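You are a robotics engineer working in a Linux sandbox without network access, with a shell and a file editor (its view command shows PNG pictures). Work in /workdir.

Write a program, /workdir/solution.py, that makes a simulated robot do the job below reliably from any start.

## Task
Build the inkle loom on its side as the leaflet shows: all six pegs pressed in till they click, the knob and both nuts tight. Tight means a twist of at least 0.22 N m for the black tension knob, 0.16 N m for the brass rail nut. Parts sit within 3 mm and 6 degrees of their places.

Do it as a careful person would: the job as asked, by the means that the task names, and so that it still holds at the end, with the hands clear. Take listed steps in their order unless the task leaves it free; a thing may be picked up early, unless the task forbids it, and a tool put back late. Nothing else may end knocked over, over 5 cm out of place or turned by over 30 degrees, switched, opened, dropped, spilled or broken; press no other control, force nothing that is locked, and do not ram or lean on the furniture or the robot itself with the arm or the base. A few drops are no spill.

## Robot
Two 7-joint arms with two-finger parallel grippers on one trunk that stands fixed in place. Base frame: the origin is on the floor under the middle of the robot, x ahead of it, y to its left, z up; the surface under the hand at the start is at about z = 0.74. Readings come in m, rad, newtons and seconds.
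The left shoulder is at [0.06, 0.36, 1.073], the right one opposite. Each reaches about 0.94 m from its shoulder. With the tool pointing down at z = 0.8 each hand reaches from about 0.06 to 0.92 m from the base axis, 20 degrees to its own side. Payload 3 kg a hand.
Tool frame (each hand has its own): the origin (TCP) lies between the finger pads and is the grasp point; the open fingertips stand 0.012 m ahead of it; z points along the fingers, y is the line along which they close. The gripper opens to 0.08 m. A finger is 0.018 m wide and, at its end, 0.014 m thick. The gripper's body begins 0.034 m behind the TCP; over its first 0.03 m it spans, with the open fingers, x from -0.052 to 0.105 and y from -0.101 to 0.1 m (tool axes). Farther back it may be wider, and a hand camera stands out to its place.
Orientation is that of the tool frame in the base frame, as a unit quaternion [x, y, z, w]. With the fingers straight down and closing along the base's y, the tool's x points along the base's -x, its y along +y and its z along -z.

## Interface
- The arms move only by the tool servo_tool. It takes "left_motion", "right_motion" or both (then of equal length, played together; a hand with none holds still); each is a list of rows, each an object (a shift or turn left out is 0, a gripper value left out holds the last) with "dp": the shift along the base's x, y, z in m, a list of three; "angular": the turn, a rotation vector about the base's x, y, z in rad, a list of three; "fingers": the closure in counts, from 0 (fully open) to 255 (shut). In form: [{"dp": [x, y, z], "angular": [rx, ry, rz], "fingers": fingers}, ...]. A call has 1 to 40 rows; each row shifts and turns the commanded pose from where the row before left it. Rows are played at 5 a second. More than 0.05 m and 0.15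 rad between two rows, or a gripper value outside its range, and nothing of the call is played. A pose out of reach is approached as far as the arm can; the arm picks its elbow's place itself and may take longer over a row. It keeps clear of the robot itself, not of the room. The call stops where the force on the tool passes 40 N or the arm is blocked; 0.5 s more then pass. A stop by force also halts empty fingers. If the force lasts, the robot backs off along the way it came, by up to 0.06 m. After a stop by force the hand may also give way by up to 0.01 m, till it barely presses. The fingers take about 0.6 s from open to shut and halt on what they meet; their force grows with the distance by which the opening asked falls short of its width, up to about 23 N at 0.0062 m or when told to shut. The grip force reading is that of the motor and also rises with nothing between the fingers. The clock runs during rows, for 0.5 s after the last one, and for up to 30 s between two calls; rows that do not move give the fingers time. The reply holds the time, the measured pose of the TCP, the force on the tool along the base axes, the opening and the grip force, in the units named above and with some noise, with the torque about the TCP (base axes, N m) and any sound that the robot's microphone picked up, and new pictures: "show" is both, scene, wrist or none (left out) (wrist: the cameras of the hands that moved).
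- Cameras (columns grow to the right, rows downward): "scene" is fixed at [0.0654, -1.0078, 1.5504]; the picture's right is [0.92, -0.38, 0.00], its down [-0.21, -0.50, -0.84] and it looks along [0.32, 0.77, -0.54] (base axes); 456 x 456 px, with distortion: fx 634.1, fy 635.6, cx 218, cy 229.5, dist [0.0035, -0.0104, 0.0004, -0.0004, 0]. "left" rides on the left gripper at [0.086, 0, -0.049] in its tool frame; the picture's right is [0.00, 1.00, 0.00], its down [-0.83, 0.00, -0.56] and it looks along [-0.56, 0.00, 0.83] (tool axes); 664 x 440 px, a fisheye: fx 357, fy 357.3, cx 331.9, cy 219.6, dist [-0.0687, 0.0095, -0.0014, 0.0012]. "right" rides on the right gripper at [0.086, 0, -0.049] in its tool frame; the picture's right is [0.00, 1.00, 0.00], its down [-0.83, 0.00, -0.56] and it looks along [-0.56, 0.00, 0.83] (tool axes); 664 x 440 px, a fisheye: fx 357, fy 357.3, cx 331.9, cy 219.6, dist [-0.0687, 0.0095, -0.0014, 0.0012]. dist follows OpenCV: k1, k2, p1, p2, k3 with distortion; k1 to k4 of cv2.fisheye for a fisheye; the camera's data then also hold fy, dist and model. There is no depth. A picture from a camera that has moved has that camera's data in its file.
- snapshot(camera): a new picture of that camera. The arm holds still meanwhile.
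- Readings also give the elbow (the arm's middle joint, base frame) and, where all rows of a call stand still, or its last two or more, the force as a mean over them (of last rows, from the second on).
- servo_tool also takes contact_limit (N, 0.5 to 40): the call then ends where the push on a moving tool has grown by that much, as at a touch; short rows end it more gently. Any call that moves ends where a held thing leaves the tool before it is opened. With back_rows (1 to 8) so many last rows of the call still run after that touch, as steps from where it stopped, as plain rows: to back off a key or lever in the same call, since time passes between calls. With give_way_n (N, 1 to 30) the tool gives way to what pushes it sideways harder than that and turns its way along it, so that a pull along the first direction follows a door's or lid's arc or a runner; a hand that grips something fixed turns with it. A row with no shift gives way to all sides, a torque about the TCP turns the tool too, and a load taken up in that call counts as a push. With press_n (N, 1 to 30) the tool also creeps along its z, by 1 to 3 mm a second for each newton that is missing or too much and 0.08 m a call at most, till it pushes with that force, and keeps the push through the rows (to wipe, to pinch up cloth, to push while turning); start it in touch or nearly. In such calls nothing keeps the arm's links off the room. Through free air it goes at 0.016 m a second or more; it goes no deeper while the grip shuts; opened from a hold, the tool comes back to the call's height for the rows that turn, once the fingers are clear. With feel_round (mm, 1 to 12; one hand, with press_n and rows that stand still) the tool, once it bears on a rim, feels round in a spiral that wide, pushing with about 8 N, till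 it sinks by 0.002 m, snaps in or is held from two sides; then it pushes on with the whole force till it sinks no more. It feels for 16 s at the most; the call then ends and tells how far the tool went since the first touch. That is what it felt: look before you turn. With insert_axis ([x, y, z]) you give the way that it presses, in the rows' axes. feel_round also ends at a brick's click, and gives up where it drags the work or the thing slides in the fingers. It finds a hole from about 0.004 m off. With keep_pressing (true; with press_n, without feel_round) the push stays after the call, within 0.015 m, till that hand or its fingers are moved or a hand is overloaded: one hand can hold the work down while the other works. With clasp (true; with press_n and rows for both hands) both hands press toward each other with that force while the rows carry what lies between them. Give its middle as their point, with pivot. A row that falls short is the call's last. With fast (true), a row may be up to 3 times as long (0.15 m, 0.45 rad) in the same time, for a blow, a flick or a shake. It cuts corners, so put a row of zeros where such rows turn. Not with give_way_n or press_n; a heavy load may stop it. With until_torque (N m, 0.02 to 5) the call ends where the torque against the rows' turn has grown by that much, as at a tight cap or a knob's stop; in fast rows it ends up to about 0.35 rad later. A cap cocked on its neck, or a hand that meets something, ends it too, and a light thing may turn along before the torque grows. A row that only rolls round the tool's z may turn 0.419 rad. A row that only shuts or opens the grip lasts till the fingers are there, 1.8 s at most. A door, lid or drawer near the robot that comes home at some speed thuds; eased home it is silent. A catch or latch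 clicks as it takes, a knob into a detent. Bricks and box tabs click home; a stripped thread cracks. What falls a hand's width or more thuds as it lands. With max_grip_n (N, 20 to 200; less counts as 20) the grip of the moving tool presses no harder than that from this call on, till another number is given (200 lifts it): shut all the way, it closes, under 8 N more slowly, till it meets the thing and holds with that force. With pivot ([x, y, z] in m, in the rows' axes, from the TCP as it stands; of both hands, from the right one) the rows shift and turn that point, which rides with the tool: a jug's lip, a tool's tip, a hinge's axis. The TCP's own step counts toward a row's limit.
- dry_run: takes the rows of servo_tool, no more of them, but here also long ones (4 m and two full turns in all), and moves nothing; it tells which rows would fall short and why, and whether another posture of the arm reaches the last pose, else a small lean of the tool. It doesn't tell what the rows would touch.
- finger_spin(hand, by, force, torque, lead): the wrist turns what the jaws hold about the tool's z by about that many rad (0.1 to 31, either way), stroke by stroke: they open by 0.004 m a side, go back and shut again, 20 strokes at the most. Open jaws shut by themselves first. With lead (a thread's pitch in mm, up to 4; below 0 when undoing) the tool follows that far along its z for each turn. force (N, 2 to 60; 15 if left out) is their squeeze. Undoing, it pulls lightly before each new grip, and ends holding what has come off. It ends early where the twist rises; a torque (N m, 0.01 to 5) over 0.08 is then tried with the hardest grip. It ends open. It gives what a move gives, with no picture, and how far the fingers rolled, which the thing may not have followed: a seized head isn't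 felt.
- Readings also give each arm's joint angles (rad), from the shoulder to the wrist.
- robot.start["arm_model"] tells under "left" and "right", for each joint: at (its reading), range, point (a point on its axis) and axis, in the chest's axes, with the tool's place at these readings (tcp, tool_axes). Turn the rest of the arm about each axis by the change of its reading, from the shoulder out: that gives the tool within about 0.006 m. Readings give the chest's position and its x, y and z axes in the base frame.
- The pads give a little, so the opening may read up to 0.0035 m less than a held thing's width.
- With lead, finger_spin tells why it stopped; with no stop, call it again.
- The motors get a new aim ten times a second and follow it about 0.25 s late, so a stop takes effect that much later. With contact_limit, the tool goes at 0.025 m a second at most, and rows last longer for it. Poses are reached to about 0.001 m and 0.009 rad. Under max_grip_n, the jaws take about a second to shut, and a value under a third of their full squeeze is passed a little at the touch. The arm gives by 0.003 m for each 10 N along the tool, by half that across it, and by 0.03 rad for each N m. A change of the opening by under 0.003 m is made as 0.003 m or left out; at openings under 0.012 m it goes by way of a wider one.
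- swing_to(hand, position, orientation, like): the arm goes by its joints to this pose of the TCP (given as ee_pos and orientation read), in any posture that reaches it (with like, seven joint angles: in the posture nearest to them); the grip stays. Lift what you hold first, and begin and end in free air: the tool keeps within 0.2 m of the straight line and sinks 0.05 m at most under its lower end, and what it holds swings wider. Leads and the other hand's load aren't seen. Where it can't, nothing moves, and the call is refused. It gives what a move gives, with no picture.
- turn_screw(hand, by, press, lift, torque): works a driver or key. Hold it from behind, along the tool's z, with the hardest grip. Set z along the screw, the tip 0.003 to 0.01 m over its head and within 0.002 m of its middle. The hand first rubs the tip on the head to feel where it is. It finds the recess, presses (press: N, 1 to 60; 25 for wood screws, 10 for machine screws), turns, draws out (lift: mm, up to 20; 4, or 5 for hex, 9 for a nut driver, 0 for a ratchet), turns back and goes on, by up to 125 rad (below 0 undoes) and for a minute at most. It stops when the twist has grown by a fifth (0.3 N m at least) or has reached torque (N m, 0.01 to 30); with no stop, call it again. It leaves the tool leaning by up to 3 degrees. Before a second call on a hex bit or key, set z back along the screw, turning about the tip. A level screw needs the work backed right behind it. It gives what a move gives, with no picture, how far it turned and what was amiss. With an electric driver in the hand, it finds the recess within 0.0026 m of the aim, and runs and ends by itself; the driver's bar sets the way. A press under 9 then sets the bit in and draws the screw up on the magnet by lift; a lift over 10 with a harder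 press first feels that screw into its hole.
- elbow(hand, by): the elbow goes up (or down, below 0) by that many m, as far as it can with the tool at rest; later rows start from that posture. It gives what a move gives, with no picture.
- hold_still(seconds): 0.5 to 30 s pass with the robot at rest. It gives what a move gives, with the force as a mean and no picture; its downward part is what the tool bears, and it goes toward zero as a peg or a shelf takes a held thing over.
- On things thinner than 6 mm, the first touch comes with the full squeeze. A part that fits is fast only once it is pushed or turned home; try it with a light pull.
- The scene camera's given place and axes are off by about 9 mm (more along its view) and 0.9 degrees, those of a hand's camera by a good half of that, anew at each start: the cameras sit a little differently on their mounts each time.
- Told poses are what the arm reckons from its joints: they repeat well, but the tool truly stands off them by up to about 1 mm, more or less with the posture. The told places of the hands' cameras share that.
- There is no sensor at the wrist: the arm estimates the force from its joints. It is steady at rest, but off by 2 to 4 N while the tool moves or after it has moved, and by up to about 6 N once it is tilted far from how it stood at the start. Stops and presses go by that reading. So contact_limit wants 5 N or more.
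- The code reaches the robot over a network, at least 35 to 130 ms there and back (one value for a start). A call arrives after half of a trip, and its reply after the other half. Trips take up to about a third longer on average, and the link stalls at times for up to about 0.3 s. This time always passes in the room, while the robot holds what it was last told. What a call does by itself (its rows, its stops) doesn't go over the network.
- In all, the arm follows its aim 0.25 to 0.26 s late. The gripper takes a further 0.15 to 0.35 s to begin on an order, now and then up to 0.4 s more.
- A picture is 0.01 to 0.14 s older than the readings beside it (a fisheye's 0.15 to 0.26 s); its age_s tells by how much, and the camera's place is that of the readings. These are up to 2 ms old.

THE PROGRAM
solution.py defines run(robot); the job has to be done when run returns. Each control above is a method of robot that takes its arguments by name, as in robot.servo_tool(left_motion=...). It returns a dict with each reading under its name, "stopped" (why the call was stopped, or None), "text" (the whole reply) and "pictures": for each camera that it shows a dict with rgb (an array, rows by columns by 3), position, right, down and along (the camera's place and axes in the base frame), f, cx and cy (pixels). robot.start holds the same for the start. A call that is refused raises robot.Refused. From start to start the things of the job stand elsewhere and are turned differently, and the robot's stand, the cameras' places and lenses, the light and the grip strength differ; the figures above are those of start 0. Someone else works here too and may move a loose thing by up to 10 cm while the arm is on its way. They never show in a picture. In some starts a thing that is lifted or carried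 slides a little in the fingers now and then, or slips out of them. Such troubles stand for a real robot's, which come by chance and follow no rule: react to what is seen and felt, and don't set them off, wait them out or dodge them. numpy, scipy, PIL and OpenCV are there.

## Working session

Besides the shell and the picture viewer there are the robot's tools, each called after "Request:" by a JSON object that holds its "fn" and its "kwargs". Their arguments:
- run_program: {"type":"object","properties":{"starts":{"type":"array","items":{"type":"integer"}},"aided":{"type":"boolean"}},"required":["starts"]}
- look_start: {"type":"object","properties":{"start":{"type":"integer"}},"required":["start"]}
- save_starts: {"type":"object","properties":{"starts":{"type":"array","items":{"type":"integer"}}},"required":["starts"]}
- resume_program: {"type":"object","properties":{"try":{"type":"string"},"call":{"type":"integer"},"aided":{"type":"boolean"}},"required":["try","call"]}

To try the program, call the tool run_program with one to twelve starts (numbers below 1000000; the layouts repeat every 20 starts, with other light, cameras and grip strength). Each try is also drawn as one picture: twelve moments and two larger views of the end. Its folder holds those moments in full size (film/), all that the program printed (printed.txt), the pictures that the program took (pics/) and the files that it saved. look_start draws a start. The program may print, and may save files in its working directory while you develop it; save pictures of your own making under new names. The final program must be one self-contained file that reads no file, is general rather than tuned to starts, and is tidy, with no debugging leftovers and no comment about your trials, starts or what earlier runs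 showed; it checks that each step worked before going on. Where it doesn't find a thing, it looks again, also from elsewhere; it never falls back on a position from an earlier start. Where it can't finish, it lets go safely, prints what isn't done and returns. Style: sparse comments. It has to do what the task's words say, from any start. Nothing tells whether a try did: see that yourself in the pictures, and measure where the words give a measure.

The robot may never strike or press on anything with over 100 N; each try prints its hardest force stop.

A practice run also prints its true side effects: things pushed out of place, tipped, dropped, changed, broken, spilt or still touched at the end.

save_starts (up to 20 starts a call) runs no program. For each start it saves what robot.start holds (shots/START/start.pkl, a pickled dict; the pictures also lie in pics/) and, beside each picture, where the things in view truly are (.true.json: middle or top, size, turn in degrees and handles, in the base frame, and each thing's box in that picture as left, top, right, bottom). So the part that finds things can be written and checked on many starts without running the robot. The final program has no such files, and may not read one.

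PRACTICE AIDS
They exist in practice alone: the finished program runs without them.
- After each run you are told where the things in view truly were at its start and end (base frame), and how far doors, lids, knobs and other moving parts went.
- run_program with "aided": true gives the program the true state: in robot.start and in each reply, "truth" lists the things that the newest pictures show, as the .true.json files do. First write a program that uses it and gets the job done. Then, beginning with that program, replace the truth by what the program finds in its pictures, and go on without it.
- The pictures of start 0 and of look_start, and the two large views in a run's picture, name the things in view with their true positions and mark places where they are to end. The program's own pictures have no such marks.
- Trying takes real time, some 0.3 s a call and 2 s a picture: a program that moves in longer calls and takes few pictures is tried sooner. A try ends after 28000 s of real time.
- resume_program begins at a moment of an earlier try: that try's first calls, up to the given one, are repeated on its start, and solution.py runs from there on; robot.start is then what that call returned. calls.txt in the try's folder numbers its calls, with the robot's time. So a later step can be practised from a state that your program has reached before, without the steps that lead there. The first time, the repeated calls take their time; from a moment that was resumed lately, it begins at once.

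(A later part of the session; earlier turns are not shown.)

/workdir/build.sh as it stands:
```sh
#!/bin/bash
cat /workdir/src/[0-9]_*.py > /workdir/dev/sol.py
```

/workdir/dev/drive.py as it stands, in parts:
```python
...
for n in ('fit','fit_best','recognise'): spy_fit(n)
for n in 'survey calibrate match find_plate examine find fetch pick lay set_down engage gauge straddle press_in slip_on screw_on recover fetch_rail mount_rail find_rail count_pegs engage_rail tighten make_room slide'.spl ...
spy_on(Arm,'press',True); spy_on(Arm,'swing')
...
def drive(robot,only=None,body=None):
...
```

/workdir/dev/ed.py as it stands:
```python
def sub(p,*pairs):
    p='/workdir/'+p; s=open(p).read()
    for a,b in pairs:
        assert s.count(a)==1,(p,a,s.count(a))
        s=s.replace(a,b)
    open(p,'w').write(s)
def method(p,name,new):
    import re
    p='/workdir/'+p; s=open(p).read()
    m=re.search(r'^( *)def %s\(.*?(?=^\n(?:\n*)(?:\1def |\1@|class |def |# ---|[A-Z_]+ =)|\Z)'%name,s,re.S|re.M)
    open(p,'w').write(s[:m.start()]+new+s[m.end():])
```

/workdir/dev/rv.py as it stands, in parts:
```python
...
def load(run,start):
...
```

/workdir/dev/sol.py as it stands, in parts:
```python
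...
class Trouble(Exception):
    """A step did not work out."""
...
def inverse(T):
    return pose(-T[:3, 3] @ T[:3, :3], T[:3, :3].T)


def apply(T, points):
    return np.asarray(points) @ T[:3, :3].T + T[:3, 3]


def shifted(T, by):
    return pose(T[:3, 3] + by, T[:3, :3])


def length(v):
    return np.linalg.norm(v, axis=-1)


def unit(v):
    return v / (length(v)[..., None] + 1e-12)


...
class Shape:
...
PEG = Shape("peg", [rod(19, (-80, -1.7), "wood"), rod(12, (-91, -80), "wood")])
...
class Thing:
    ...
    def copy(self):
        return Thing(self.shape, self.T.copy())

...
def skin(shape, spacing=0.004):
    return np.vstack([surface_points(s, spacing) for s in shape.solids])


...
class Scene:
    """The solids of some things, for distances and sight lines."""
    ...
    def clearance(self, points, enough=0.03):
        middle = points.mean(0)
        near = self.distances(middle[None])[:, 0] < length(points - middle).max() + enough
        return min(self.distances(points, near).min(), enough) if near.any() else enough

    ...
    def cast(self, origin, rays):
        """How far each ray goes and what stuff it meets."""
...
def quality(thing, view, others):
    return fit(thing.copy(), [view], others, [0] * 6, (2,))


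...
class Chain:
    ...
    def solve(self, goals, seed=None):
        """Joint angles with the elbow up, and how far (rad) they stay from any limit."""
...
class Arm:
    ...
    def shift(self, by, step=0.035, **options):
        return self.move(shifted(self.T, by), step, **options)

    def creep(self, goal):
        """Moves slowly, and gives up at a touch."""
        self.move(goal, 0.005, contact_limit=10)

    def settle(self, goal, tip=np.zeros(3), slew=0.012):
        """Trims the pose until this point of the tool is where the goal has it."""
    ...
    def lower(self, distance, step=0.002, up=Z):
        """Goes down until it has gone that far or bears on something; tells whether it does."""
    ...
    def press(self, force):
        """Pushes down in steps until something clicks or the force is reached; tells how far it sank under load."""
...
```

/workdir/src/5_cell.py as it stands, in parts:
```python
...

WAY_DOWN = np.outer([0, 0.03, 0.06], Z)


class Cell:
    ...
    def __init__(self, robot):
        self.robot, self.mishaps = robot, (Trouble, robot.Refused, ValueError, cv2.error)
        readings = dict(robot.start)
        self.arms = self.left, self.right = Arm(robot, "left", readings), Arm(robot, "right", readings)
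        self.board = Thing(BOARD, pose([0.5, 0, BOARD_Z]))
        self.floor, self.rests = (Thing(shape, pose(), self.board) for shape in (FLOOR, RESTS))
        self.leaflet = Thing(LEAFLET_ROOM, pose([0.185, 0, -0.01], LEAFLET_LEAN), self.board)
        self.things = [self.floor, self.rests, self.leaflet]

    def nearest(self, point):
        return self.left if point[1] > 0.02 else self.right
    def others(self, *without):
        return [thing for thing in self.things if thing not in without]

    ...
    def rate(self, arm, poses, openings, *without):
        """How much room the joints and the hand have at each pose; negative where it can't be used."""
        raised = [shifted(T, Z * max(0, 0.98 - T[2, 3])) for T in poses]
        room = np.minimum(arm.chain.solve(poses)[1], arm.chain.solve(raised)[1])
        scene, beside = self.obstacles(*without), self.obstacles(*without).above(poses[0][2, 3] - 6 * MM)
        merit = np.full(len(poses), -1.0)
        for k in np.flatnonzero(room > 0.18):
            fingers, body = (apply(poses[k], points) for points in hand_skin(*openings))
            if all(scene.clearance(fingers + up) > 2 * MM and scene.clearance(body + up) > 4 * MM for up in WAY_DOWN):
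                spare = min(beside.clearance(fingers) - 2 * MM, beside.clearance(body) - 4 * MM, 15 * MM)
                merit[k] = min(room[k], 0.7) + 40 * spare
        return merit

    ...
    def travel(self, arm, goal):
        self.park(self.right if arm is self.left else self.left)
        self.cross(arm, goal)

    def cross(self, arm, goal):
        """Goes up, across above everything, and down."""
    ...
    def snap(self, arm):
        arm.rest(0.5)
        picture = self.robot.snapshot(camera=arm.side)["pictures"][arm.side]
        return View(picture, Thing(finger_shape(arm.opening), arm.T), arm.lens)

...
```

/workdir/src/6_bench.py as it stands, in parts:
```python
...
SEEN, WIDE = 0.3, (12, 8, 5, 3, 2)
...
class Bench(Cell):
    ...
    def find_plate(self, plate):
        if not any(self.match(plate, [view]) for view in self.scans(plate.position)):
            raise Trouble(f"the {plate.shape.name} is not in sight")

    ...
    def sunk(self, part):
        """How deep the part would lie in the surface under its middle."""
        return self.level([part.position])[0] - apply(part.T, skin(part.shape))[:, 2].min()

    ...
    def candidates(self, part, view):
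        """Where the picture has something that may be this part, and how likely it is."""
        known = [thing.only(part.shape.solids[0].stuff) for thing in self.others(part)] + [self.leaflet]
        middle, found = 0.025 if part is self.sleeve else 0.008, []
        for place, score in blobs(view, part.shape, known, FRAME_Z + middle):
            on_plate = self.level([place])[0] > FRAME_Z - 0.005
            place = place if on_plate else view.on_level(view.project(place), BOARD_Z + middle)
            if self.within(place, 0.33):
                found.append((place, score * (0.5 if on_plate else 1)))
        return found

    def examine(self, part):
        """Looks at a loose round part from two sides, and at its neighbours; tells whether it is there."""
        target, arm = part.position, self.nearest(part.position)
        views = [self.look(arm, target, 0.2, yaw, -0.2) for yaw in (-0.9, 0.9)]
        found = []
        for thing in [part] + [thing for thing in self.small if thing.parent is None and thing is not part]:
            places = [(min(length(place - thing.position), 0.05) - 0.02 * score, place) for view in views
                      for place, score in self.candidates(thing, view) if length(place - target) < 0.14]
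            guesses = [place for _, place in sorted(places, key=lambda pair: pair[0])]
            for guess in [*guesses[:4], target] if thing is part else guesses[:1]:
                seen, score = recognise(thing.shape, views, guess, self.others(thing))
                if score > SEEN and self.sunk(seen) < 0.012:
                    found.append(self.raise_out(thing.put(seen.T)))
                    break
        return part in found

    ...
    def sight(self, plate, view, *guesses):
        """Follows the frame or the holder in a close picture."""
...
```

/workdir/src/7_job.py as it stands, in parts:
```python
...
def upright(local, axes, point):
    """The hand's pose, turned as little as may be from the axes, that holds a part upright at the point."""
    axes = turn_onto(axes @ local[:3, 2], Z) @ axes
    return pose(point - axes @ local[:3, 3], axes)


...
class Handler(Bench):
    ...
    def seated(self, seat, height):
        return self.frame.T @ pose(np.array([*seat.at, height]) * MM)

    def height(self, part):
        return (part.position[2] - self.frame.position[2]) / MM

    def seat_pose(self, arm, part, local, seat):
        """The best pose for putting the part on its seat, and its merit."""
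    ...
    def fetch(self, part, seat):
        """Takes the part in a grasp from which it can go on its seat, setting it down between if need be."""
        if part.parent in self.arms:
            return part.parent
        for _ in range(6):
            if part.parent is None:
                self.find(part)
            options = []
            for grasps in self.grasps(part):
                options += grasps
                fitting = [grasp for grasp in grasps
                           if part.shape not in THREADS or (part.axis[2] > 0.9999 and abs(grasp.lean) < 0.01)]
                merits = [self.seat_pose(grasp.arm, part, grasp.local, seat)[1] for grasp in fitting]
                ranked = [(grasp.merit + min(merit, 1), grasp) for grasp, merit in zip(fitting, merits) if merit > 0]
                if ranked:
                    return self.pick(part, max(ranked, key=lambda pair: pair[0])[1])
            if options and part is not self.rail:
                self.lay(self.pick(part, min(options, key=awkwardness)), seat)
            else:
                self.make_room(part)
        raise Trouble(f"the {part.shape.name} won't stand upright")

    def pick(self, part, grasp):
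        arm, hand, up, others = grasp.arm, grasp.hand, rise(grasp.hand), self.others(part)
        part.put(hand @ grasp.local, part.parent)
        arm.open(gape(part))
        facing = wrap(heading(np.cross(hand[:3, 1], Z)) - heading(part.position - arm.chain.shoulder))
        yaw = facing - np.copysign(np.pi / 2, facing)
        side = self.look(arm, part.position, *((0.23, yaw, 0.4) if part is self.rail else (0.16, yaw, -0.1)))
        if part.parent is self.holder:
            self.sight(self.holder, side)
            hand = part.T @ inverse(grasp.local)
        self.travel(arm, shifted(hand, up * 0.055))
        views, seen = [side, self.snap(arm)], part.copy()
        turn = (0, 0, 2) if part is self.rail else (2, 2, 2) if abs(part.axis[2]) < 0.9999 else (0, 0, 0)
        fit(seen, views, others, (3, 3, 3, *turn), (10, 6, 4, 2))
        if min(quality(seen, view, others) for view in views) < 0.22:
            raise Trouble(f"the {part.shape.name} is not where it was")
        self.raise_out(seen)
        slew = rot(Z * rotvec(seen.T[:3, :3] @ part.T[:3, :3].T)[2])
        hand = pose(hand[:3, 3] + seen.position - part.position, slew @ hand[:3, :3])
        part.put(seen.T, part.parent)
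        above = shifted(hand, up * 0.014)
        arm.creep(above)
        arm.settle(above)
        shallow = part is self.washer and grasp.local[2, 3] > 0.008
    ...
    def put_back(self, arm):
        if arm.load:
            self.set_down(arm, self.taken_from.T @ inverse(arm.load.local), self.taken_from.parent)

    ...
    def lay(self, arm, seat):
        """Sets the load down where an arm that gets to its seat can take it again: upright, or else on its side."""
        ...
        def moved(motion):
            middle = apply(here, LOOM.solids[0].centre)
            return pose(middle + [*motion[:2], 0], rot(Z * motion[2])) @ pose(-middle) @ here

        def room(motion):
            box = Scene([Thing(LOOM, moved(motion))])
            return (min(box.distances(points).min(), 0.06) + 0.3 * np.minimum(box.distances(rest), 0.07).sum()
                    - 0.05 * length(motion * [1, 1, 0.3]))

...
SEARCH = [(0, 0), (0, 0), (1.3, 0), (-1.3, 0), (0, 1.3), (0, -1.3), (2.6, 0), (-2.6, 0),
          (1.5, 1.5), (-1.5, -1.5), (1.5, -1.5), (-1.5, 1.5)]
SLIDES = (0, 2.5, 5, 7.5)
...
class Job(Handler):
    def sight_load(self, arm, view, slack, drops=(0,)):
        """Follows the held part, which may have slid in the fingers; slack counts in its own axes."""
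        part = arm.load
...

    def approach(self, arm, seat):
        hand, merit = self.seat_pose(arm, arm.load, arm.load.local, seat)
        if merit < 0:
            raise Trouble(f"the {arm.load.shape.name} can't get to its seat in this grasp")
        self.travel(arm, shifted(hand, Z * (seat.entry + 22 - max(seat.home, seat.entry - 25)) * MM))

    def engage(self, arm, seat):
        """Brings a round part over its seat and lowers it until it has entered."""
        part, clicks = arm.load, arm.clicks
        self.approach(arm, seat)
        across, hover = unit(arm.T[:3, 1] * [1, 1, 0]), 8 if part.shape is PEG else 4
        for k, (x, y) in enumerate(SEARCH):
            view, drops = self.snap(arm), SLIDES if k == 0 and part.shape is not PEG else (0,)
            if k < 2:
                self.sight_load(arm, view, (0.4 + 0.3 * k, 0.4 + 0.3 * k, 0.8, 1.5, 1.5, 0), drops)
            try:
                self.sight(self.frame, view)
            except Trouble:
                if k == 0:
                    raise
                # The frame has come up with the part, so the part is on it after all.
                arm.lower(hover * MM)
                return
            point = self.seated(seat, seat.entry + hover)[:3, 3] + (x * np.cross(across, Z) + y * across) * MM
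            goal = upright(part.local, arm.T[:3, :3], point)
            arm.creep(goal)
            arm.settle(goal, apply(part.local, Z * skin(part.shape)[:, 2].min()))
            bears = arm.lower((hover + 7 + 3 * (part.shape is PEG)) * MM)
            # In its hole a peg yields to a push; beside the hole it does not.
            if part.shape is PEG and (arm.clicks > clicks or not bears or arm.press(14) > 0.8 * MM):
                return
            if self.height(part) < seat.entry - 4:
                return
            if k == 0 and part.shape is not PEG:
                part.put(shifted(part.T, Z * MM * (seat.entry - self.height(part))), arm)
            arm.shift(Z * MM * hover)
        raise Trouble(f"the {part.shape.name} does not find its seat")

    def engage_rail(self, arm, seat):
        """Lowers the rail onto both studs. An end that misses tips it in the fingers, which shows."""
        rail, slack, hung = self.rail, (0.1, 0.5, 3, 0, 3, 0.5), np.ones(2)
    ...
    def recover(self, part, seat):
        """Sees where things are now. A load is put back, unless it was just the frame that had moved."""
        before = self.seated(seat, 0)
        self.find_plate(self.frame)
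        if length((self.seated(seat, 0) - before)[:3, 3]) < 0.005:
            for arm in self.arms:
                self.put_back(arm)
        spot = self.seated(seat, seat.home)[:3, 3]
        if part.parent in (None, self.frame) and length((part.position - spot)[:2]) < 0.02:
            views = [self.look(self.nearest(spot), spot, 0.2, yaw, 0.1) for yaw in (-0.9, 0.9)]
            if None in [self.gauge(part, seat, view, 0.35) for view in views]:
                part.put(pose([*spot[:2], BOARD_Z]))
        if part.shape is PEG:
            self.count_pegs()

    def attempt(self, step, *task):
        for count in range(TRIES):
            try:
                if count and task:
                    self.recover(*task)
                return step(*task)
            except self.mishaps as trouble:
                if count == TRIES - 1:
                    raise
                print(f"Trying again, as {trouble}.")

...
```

View /workdir/dev/a.png

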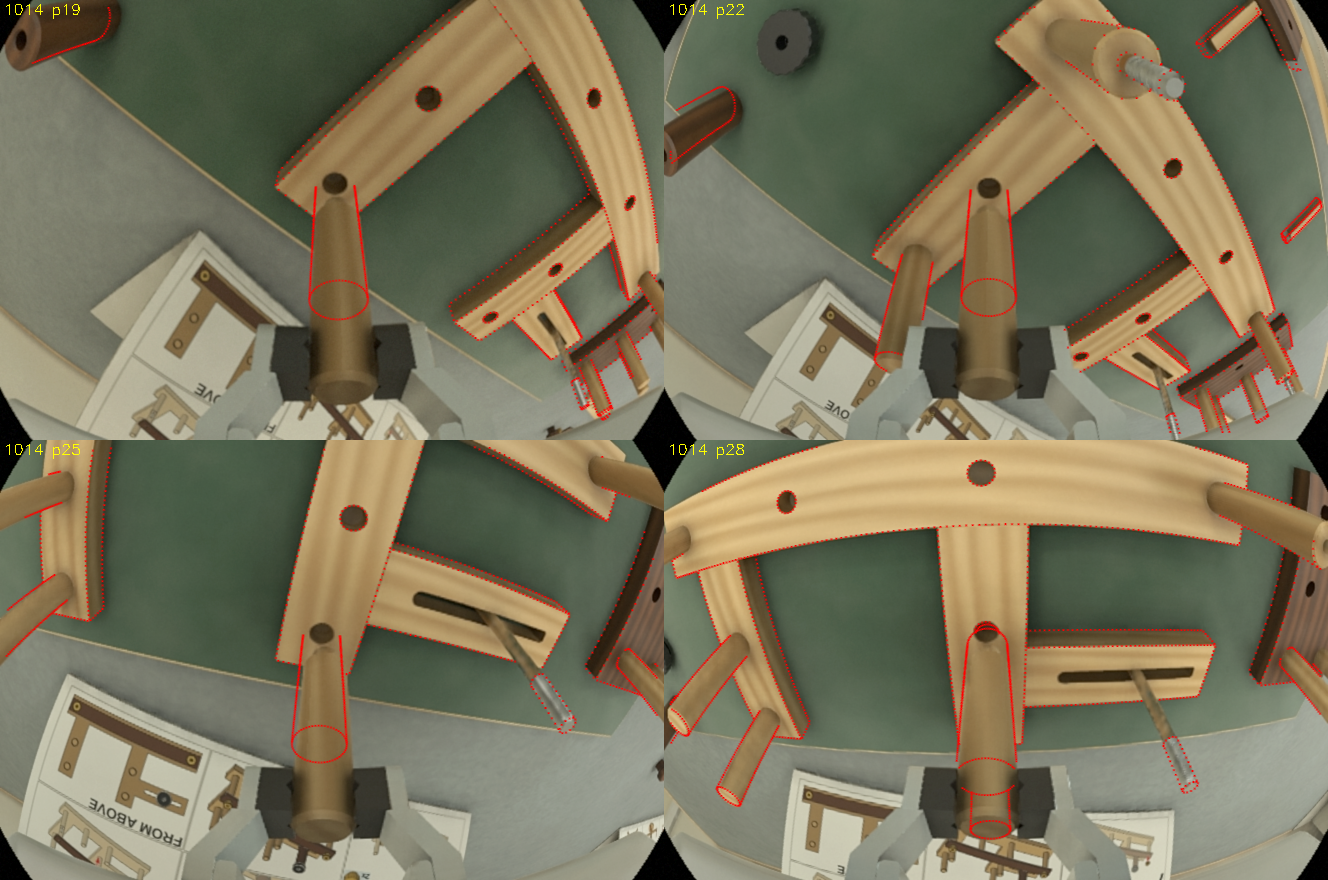

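```bash
cd /workdir; cp -r src src_029; cat > dev/e1.py <<'EOF'
from ed import *
sub('src/7_job.py',
('''    def approach(self, arm, seat):
        hand, merit = self.seat_pose(arm, arm.load, arm.load.local, seat)
        if merit < 0:
            raise Trouble(f"the {arm.load.shape.name} can't get to its seat in this grasp")
''','''    def sight_peg(self, arm, hand):
        """Follows the held peg close to this pose, but where the green board lies behind it rather than wood."""
        scene = Scene([self.board, *self.others(arm.load)])
        halo = apply(arm.load.local, skin(Shape("halo", [rod(28, (-96, -35), "plain")]), 0.008)) - CAMERA
        hand = shifted(hand, Z * (SAFE_Z + 0.095 - hand[2, 3]))
        shifts = sorted(np.mgrid[-0.2:0.21:0.025, -0.2:0.21:0.025, 0:1].reshape(3, -1).T, key=length)
        goals = [shifted(hand, by) for by in shifts]
        green = [np.mean(scene.cast(apply(T, CAMERA), unit(halo @ T[:3, :3].T))[1] == "green") for T in goals]
        usable = arm.chain.solve(goals)[1] > 0.18
        self.travel(arm, goals[np.argmax(green - length(shifts) + usable)])
        self.sight_load(arm, self.snap(arm), (0.7, 0.7, 1.5, 3, 3, 0), SLIDES)

    def approach(self, arm, seat):
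        hand, merit = self.seat_pose(arm, arm.load, arm.load.local, seat)
        if merit < 0:
            raise Trouble(f"the {arm.load.shape.name} can't get to its seat in this grasp")
        if arm.load.shape is PEG:
            self.sight_peg(arm, hand)
'''))
method('src/7_job.py','engage','''    def engage(self, arm, seat):
        """Brings a round part over its seat and lowers it until it has entered."""
        part, clicks = arm.load, arm.clicks
        is_peg, hover = part.shape is PEG, 8 if part.shape is PEG else 4
        for k, (x, y) in enumerate(SEARCH):
            if k == 0 or is_peg:
                self.approach(arm, seat)
                view = self.snap(arm)
            if k < 2 and not is_peg:
                self.sight_load(arm, view, (0.4 + 0.3 * k, 0.4 + 0.3 * k, 0.8, 1.5, 1.5, 0), (0,) if k else SLIDES)
            self.sight(self.frame, view)
            across = unit(arm.T[:3, 1] * [1, 1, 0])
            point = self.seated(seat, seat.entry + hover)[:3, 3] + (x * np.cross(across, Z) + y * across) * MM
            goal = upright(part.local, arm.T[:3, :3], point)
            arm.creep(goal)
            arm.settle(goal, apply(part.local, Z * skin(part.shape)[:, 2].min()))
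            bears = arm.lower((hover + 7 + 3 * is_peg) * MM)
            # In its hole a peg yields to a push; beside the hole it does not.
            if is_peg and (arm.clicks > clicks or not bears or arm.press(14) > 0.8 * MM):
                return
            if self.height(part) < seat.entry - 4:
                return
            if k == 0 and not is_peg:
                part.put(shifted(part.T, Z * MM * (seat.entry - self.height(part))), arm)
            arm.shift(Z * MM * hover)
            view = self.snap(arm)
            try:
                self.sight(self.frame, view)
            except Trouble:
                # The frame has come up with the part, so the part is on it after all.
                arm.lower(hover * MM)
                return
        raise Trouble(f"the {part.shape.name} does not find its seat")
''')
sub('src/7_job.py',
('''        if part.parent in self.arms:
            return part.parent
        for _ in range(6):
''','''        if part.parent in self.arms:
            if self.seat_pose(part.parent, part, part.local, seat)[1] > 0:
                return part.parent
            (self.put_back(part.parent) if part is self.rail else self.lay(part.parent, seat))
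        for _ in range(6):
'''),
('''        if part.parent is self.holder:
            self.sight(self.holder, side)
            hand = part.T @ inverse(grasp.local)
        self.travel(arm, shifted(hand, up * 0.055))
        views, seen = [side, self.snap(arm)], part.copy()
''','''        in_holder = part.parent is self.holder
        if in_holder:
            self.sight(self.holder, side)
        self.travel(arm, shifted(part.T @ inverse(grasp.local), up * 0.055))
        views = [side, self.snap(arm)]
        if in_holder:
            self.sight(self.holder, views[1])
        hand, seen = part.T @ inverse(grasp.local), part.copy()
'''),
('''        if min(quality(seen, view, others) for view in views) < 0.22:
''','''        if (max if in_holder else min)(quality(seen, view, others) for view in views) < 0.22:
'''),
('''        """Sees where things are now. A load is put back, unless it was just the frame that had moved."""
        before = self.seated(seat, 0)
        self.find_plate(self.frame)
        if length((self.seated(seat, 0) - before)[:3, 3]) < 0.005:
''','''        """Sees where things are now. A load is put back, unless it is a peg or it was the frame that had moved."""
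        before = self.seated(seat, 0)
        self.find_plate(self.frame)
        if part.shape is not PEG and length((self.seated(seat, 0) - before)[:3, 3]) < 0.005:
'''),
('''            try:
                if count and task:
''','''            self.margin = MARGIN * 0.8 ** count
            try:
                if count and task:
'''))
sub('src/5_cell.py',
('''WAY_DOWN = np.outer([0, 0.03, 0.06], Z)
''','''WAY_DOWN = np.outer([0, 0.03, 0.06], Z)
MARGIN = 2 * MM
'''),
('''        self.things = [self.floor, self.rests, self.leaflet]
''','''        self.things = [self.floor, self.rests, self.leaflet]
        self.margin = MARGIN
'''),
('''            if all(scene.clearance(fingers + up) > 2 * MM and scene.clearance(body + up) > 4 * MM for up in WAY_DOWN):
                spare = min(beside.clearance(fingers) - 2 * MM, beside.clearance(body) - 4 * MM, 15 * MM)
                merit[k] = min(room[k], 0.7) + 40 * spare
''','''
            def spare(scene, up=0):
                return min(scene.clearance(fingers + up), scene.clearance(body + up) - 2 * MM) - self.margin

            if all(spare(scene, up) > 0 for up in WAY_DOWN):
                merit[k] = min(room[k], 0.7) + 40 * min(spare(beside), 15 * MM)
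'''))
sub('src/6_bench.py',
('''                found.append((place, score * (0.5 if on_plate else 1)))
''','''                unusual = on_plate or apply(inverse(self.board.T), place)[0] < -BOARD.solids[0].half[0]
                found.append((place, score * (0.5 if unusual else 1)))
'''),
('''                if score > SEEN and self.sunk(seen) < 0.012:
''','''                resting = Scene(self.others(thing)).clearance(apply(seen.T, skin(seen.shape))) < 0.008
                if score > SEEN and resting and self.sunk(seen) < 0.012:
'''))
EOF
cd dev; python3 e1.py; cd ..; grep -n "in_holder" -B6 -A6 src/7_job.py | sed -n 1,50p
```

```text
131-        arm, hand, up, others = grasp.arm, grasp.hand, rise(grasp.hand), self.others(part)
132-        part.put(hand @ grasp.local, part.parent)
133-        arm.open(gape(part))
134-        facing = wrap(heading(np.cross(hand[:3, 1], Z)) - heading(part.position - arm.chain.shoulder))
135-        yaw = facing - np.copysign(np.pi / 2, facing)
136-        side = self.look(arm, part.position, *((0.23, yaw, 0.4) if part is self.rail else (0.16, yaw, -0.1)))
137:        in_holder = part.parent is self.holder
138:        if in_holder:
139-            self.sight(self.holder, side)
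140-        self.travel(arm, shifted(part.T @ inverse(grasp.local), up * 0.055))
141-        views = [side, self.snap(arm)]
142:        if in_holder:
143-            self.sight(self.holder, views[1])
144-        hand, seen = part.T @ inverse(grasp.local), part.copy()
145-        turn = (0, 0, 2) if part is self.rail else (2, 2, 2) if abs(part.axis[2]) < 0.9999 else (0, 0, 0)
146-        fit(seen, views, others, (3, 3, 3, *turn), (10, 6, 4, 2))
147:        if (max if in_holder else min)(quality(seen, view, others) for view in views) < 0.22:
148-            raise Trouble(f"the {part.shape.name} is not where it was")
149-        self.raise_out(seen)
150-        slew = rot(Z * rotvec(seen.T[:3, :3] @ part.T[:3, :3].T)[2])
151-        hand = pose(hand[:3, 3] + seen.position - part.position, slew @ hand[:3, :3])
152-        part.put(seen.T, part.parent)
153-        above = shifted(hand, up * 0.014)
```

```bash
cd /workdir; cat > dev/e1.py <<'EOF'
from ed import *
sub('src/7_job.py',
('''            if self.seat_pose(part.parent, part, part.local, seat)[1] > 0:
                return part.parent
            (self.put_back(part.parent) if part is self.rail else self.lay(part.parent, seat))
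''','''            if part.shape is not PEG or self.seat_pose(part.parent, part, part.local, seat)[1] > 0:
                return part.parent
            self.lay(part.parent, seat)
'''),
("scene = Scene([self.board, *self.others(arm.load)])","scene = Scene([self.board, *self.others(self.floor, arm.load)])"))
sub('dev/drive.py',("tighten make_room slide'","tighten make_room slide sight_peg'"))
EOF
cd dev; python3 e1.py; cd ..; ./build.sh; python3 -c "
import sys; sys.path.insert(0,'dev'); import sol"; awk 'length>120' dev/sol.py
cat > solution.py <<'EOF'
import sys; sys.path.insert(0,'/workdir/dev')
from drive import *
def run(robot): drive(robot,only=(0,1,2,3,4,5))
EOF
```

```text
(no output)
```

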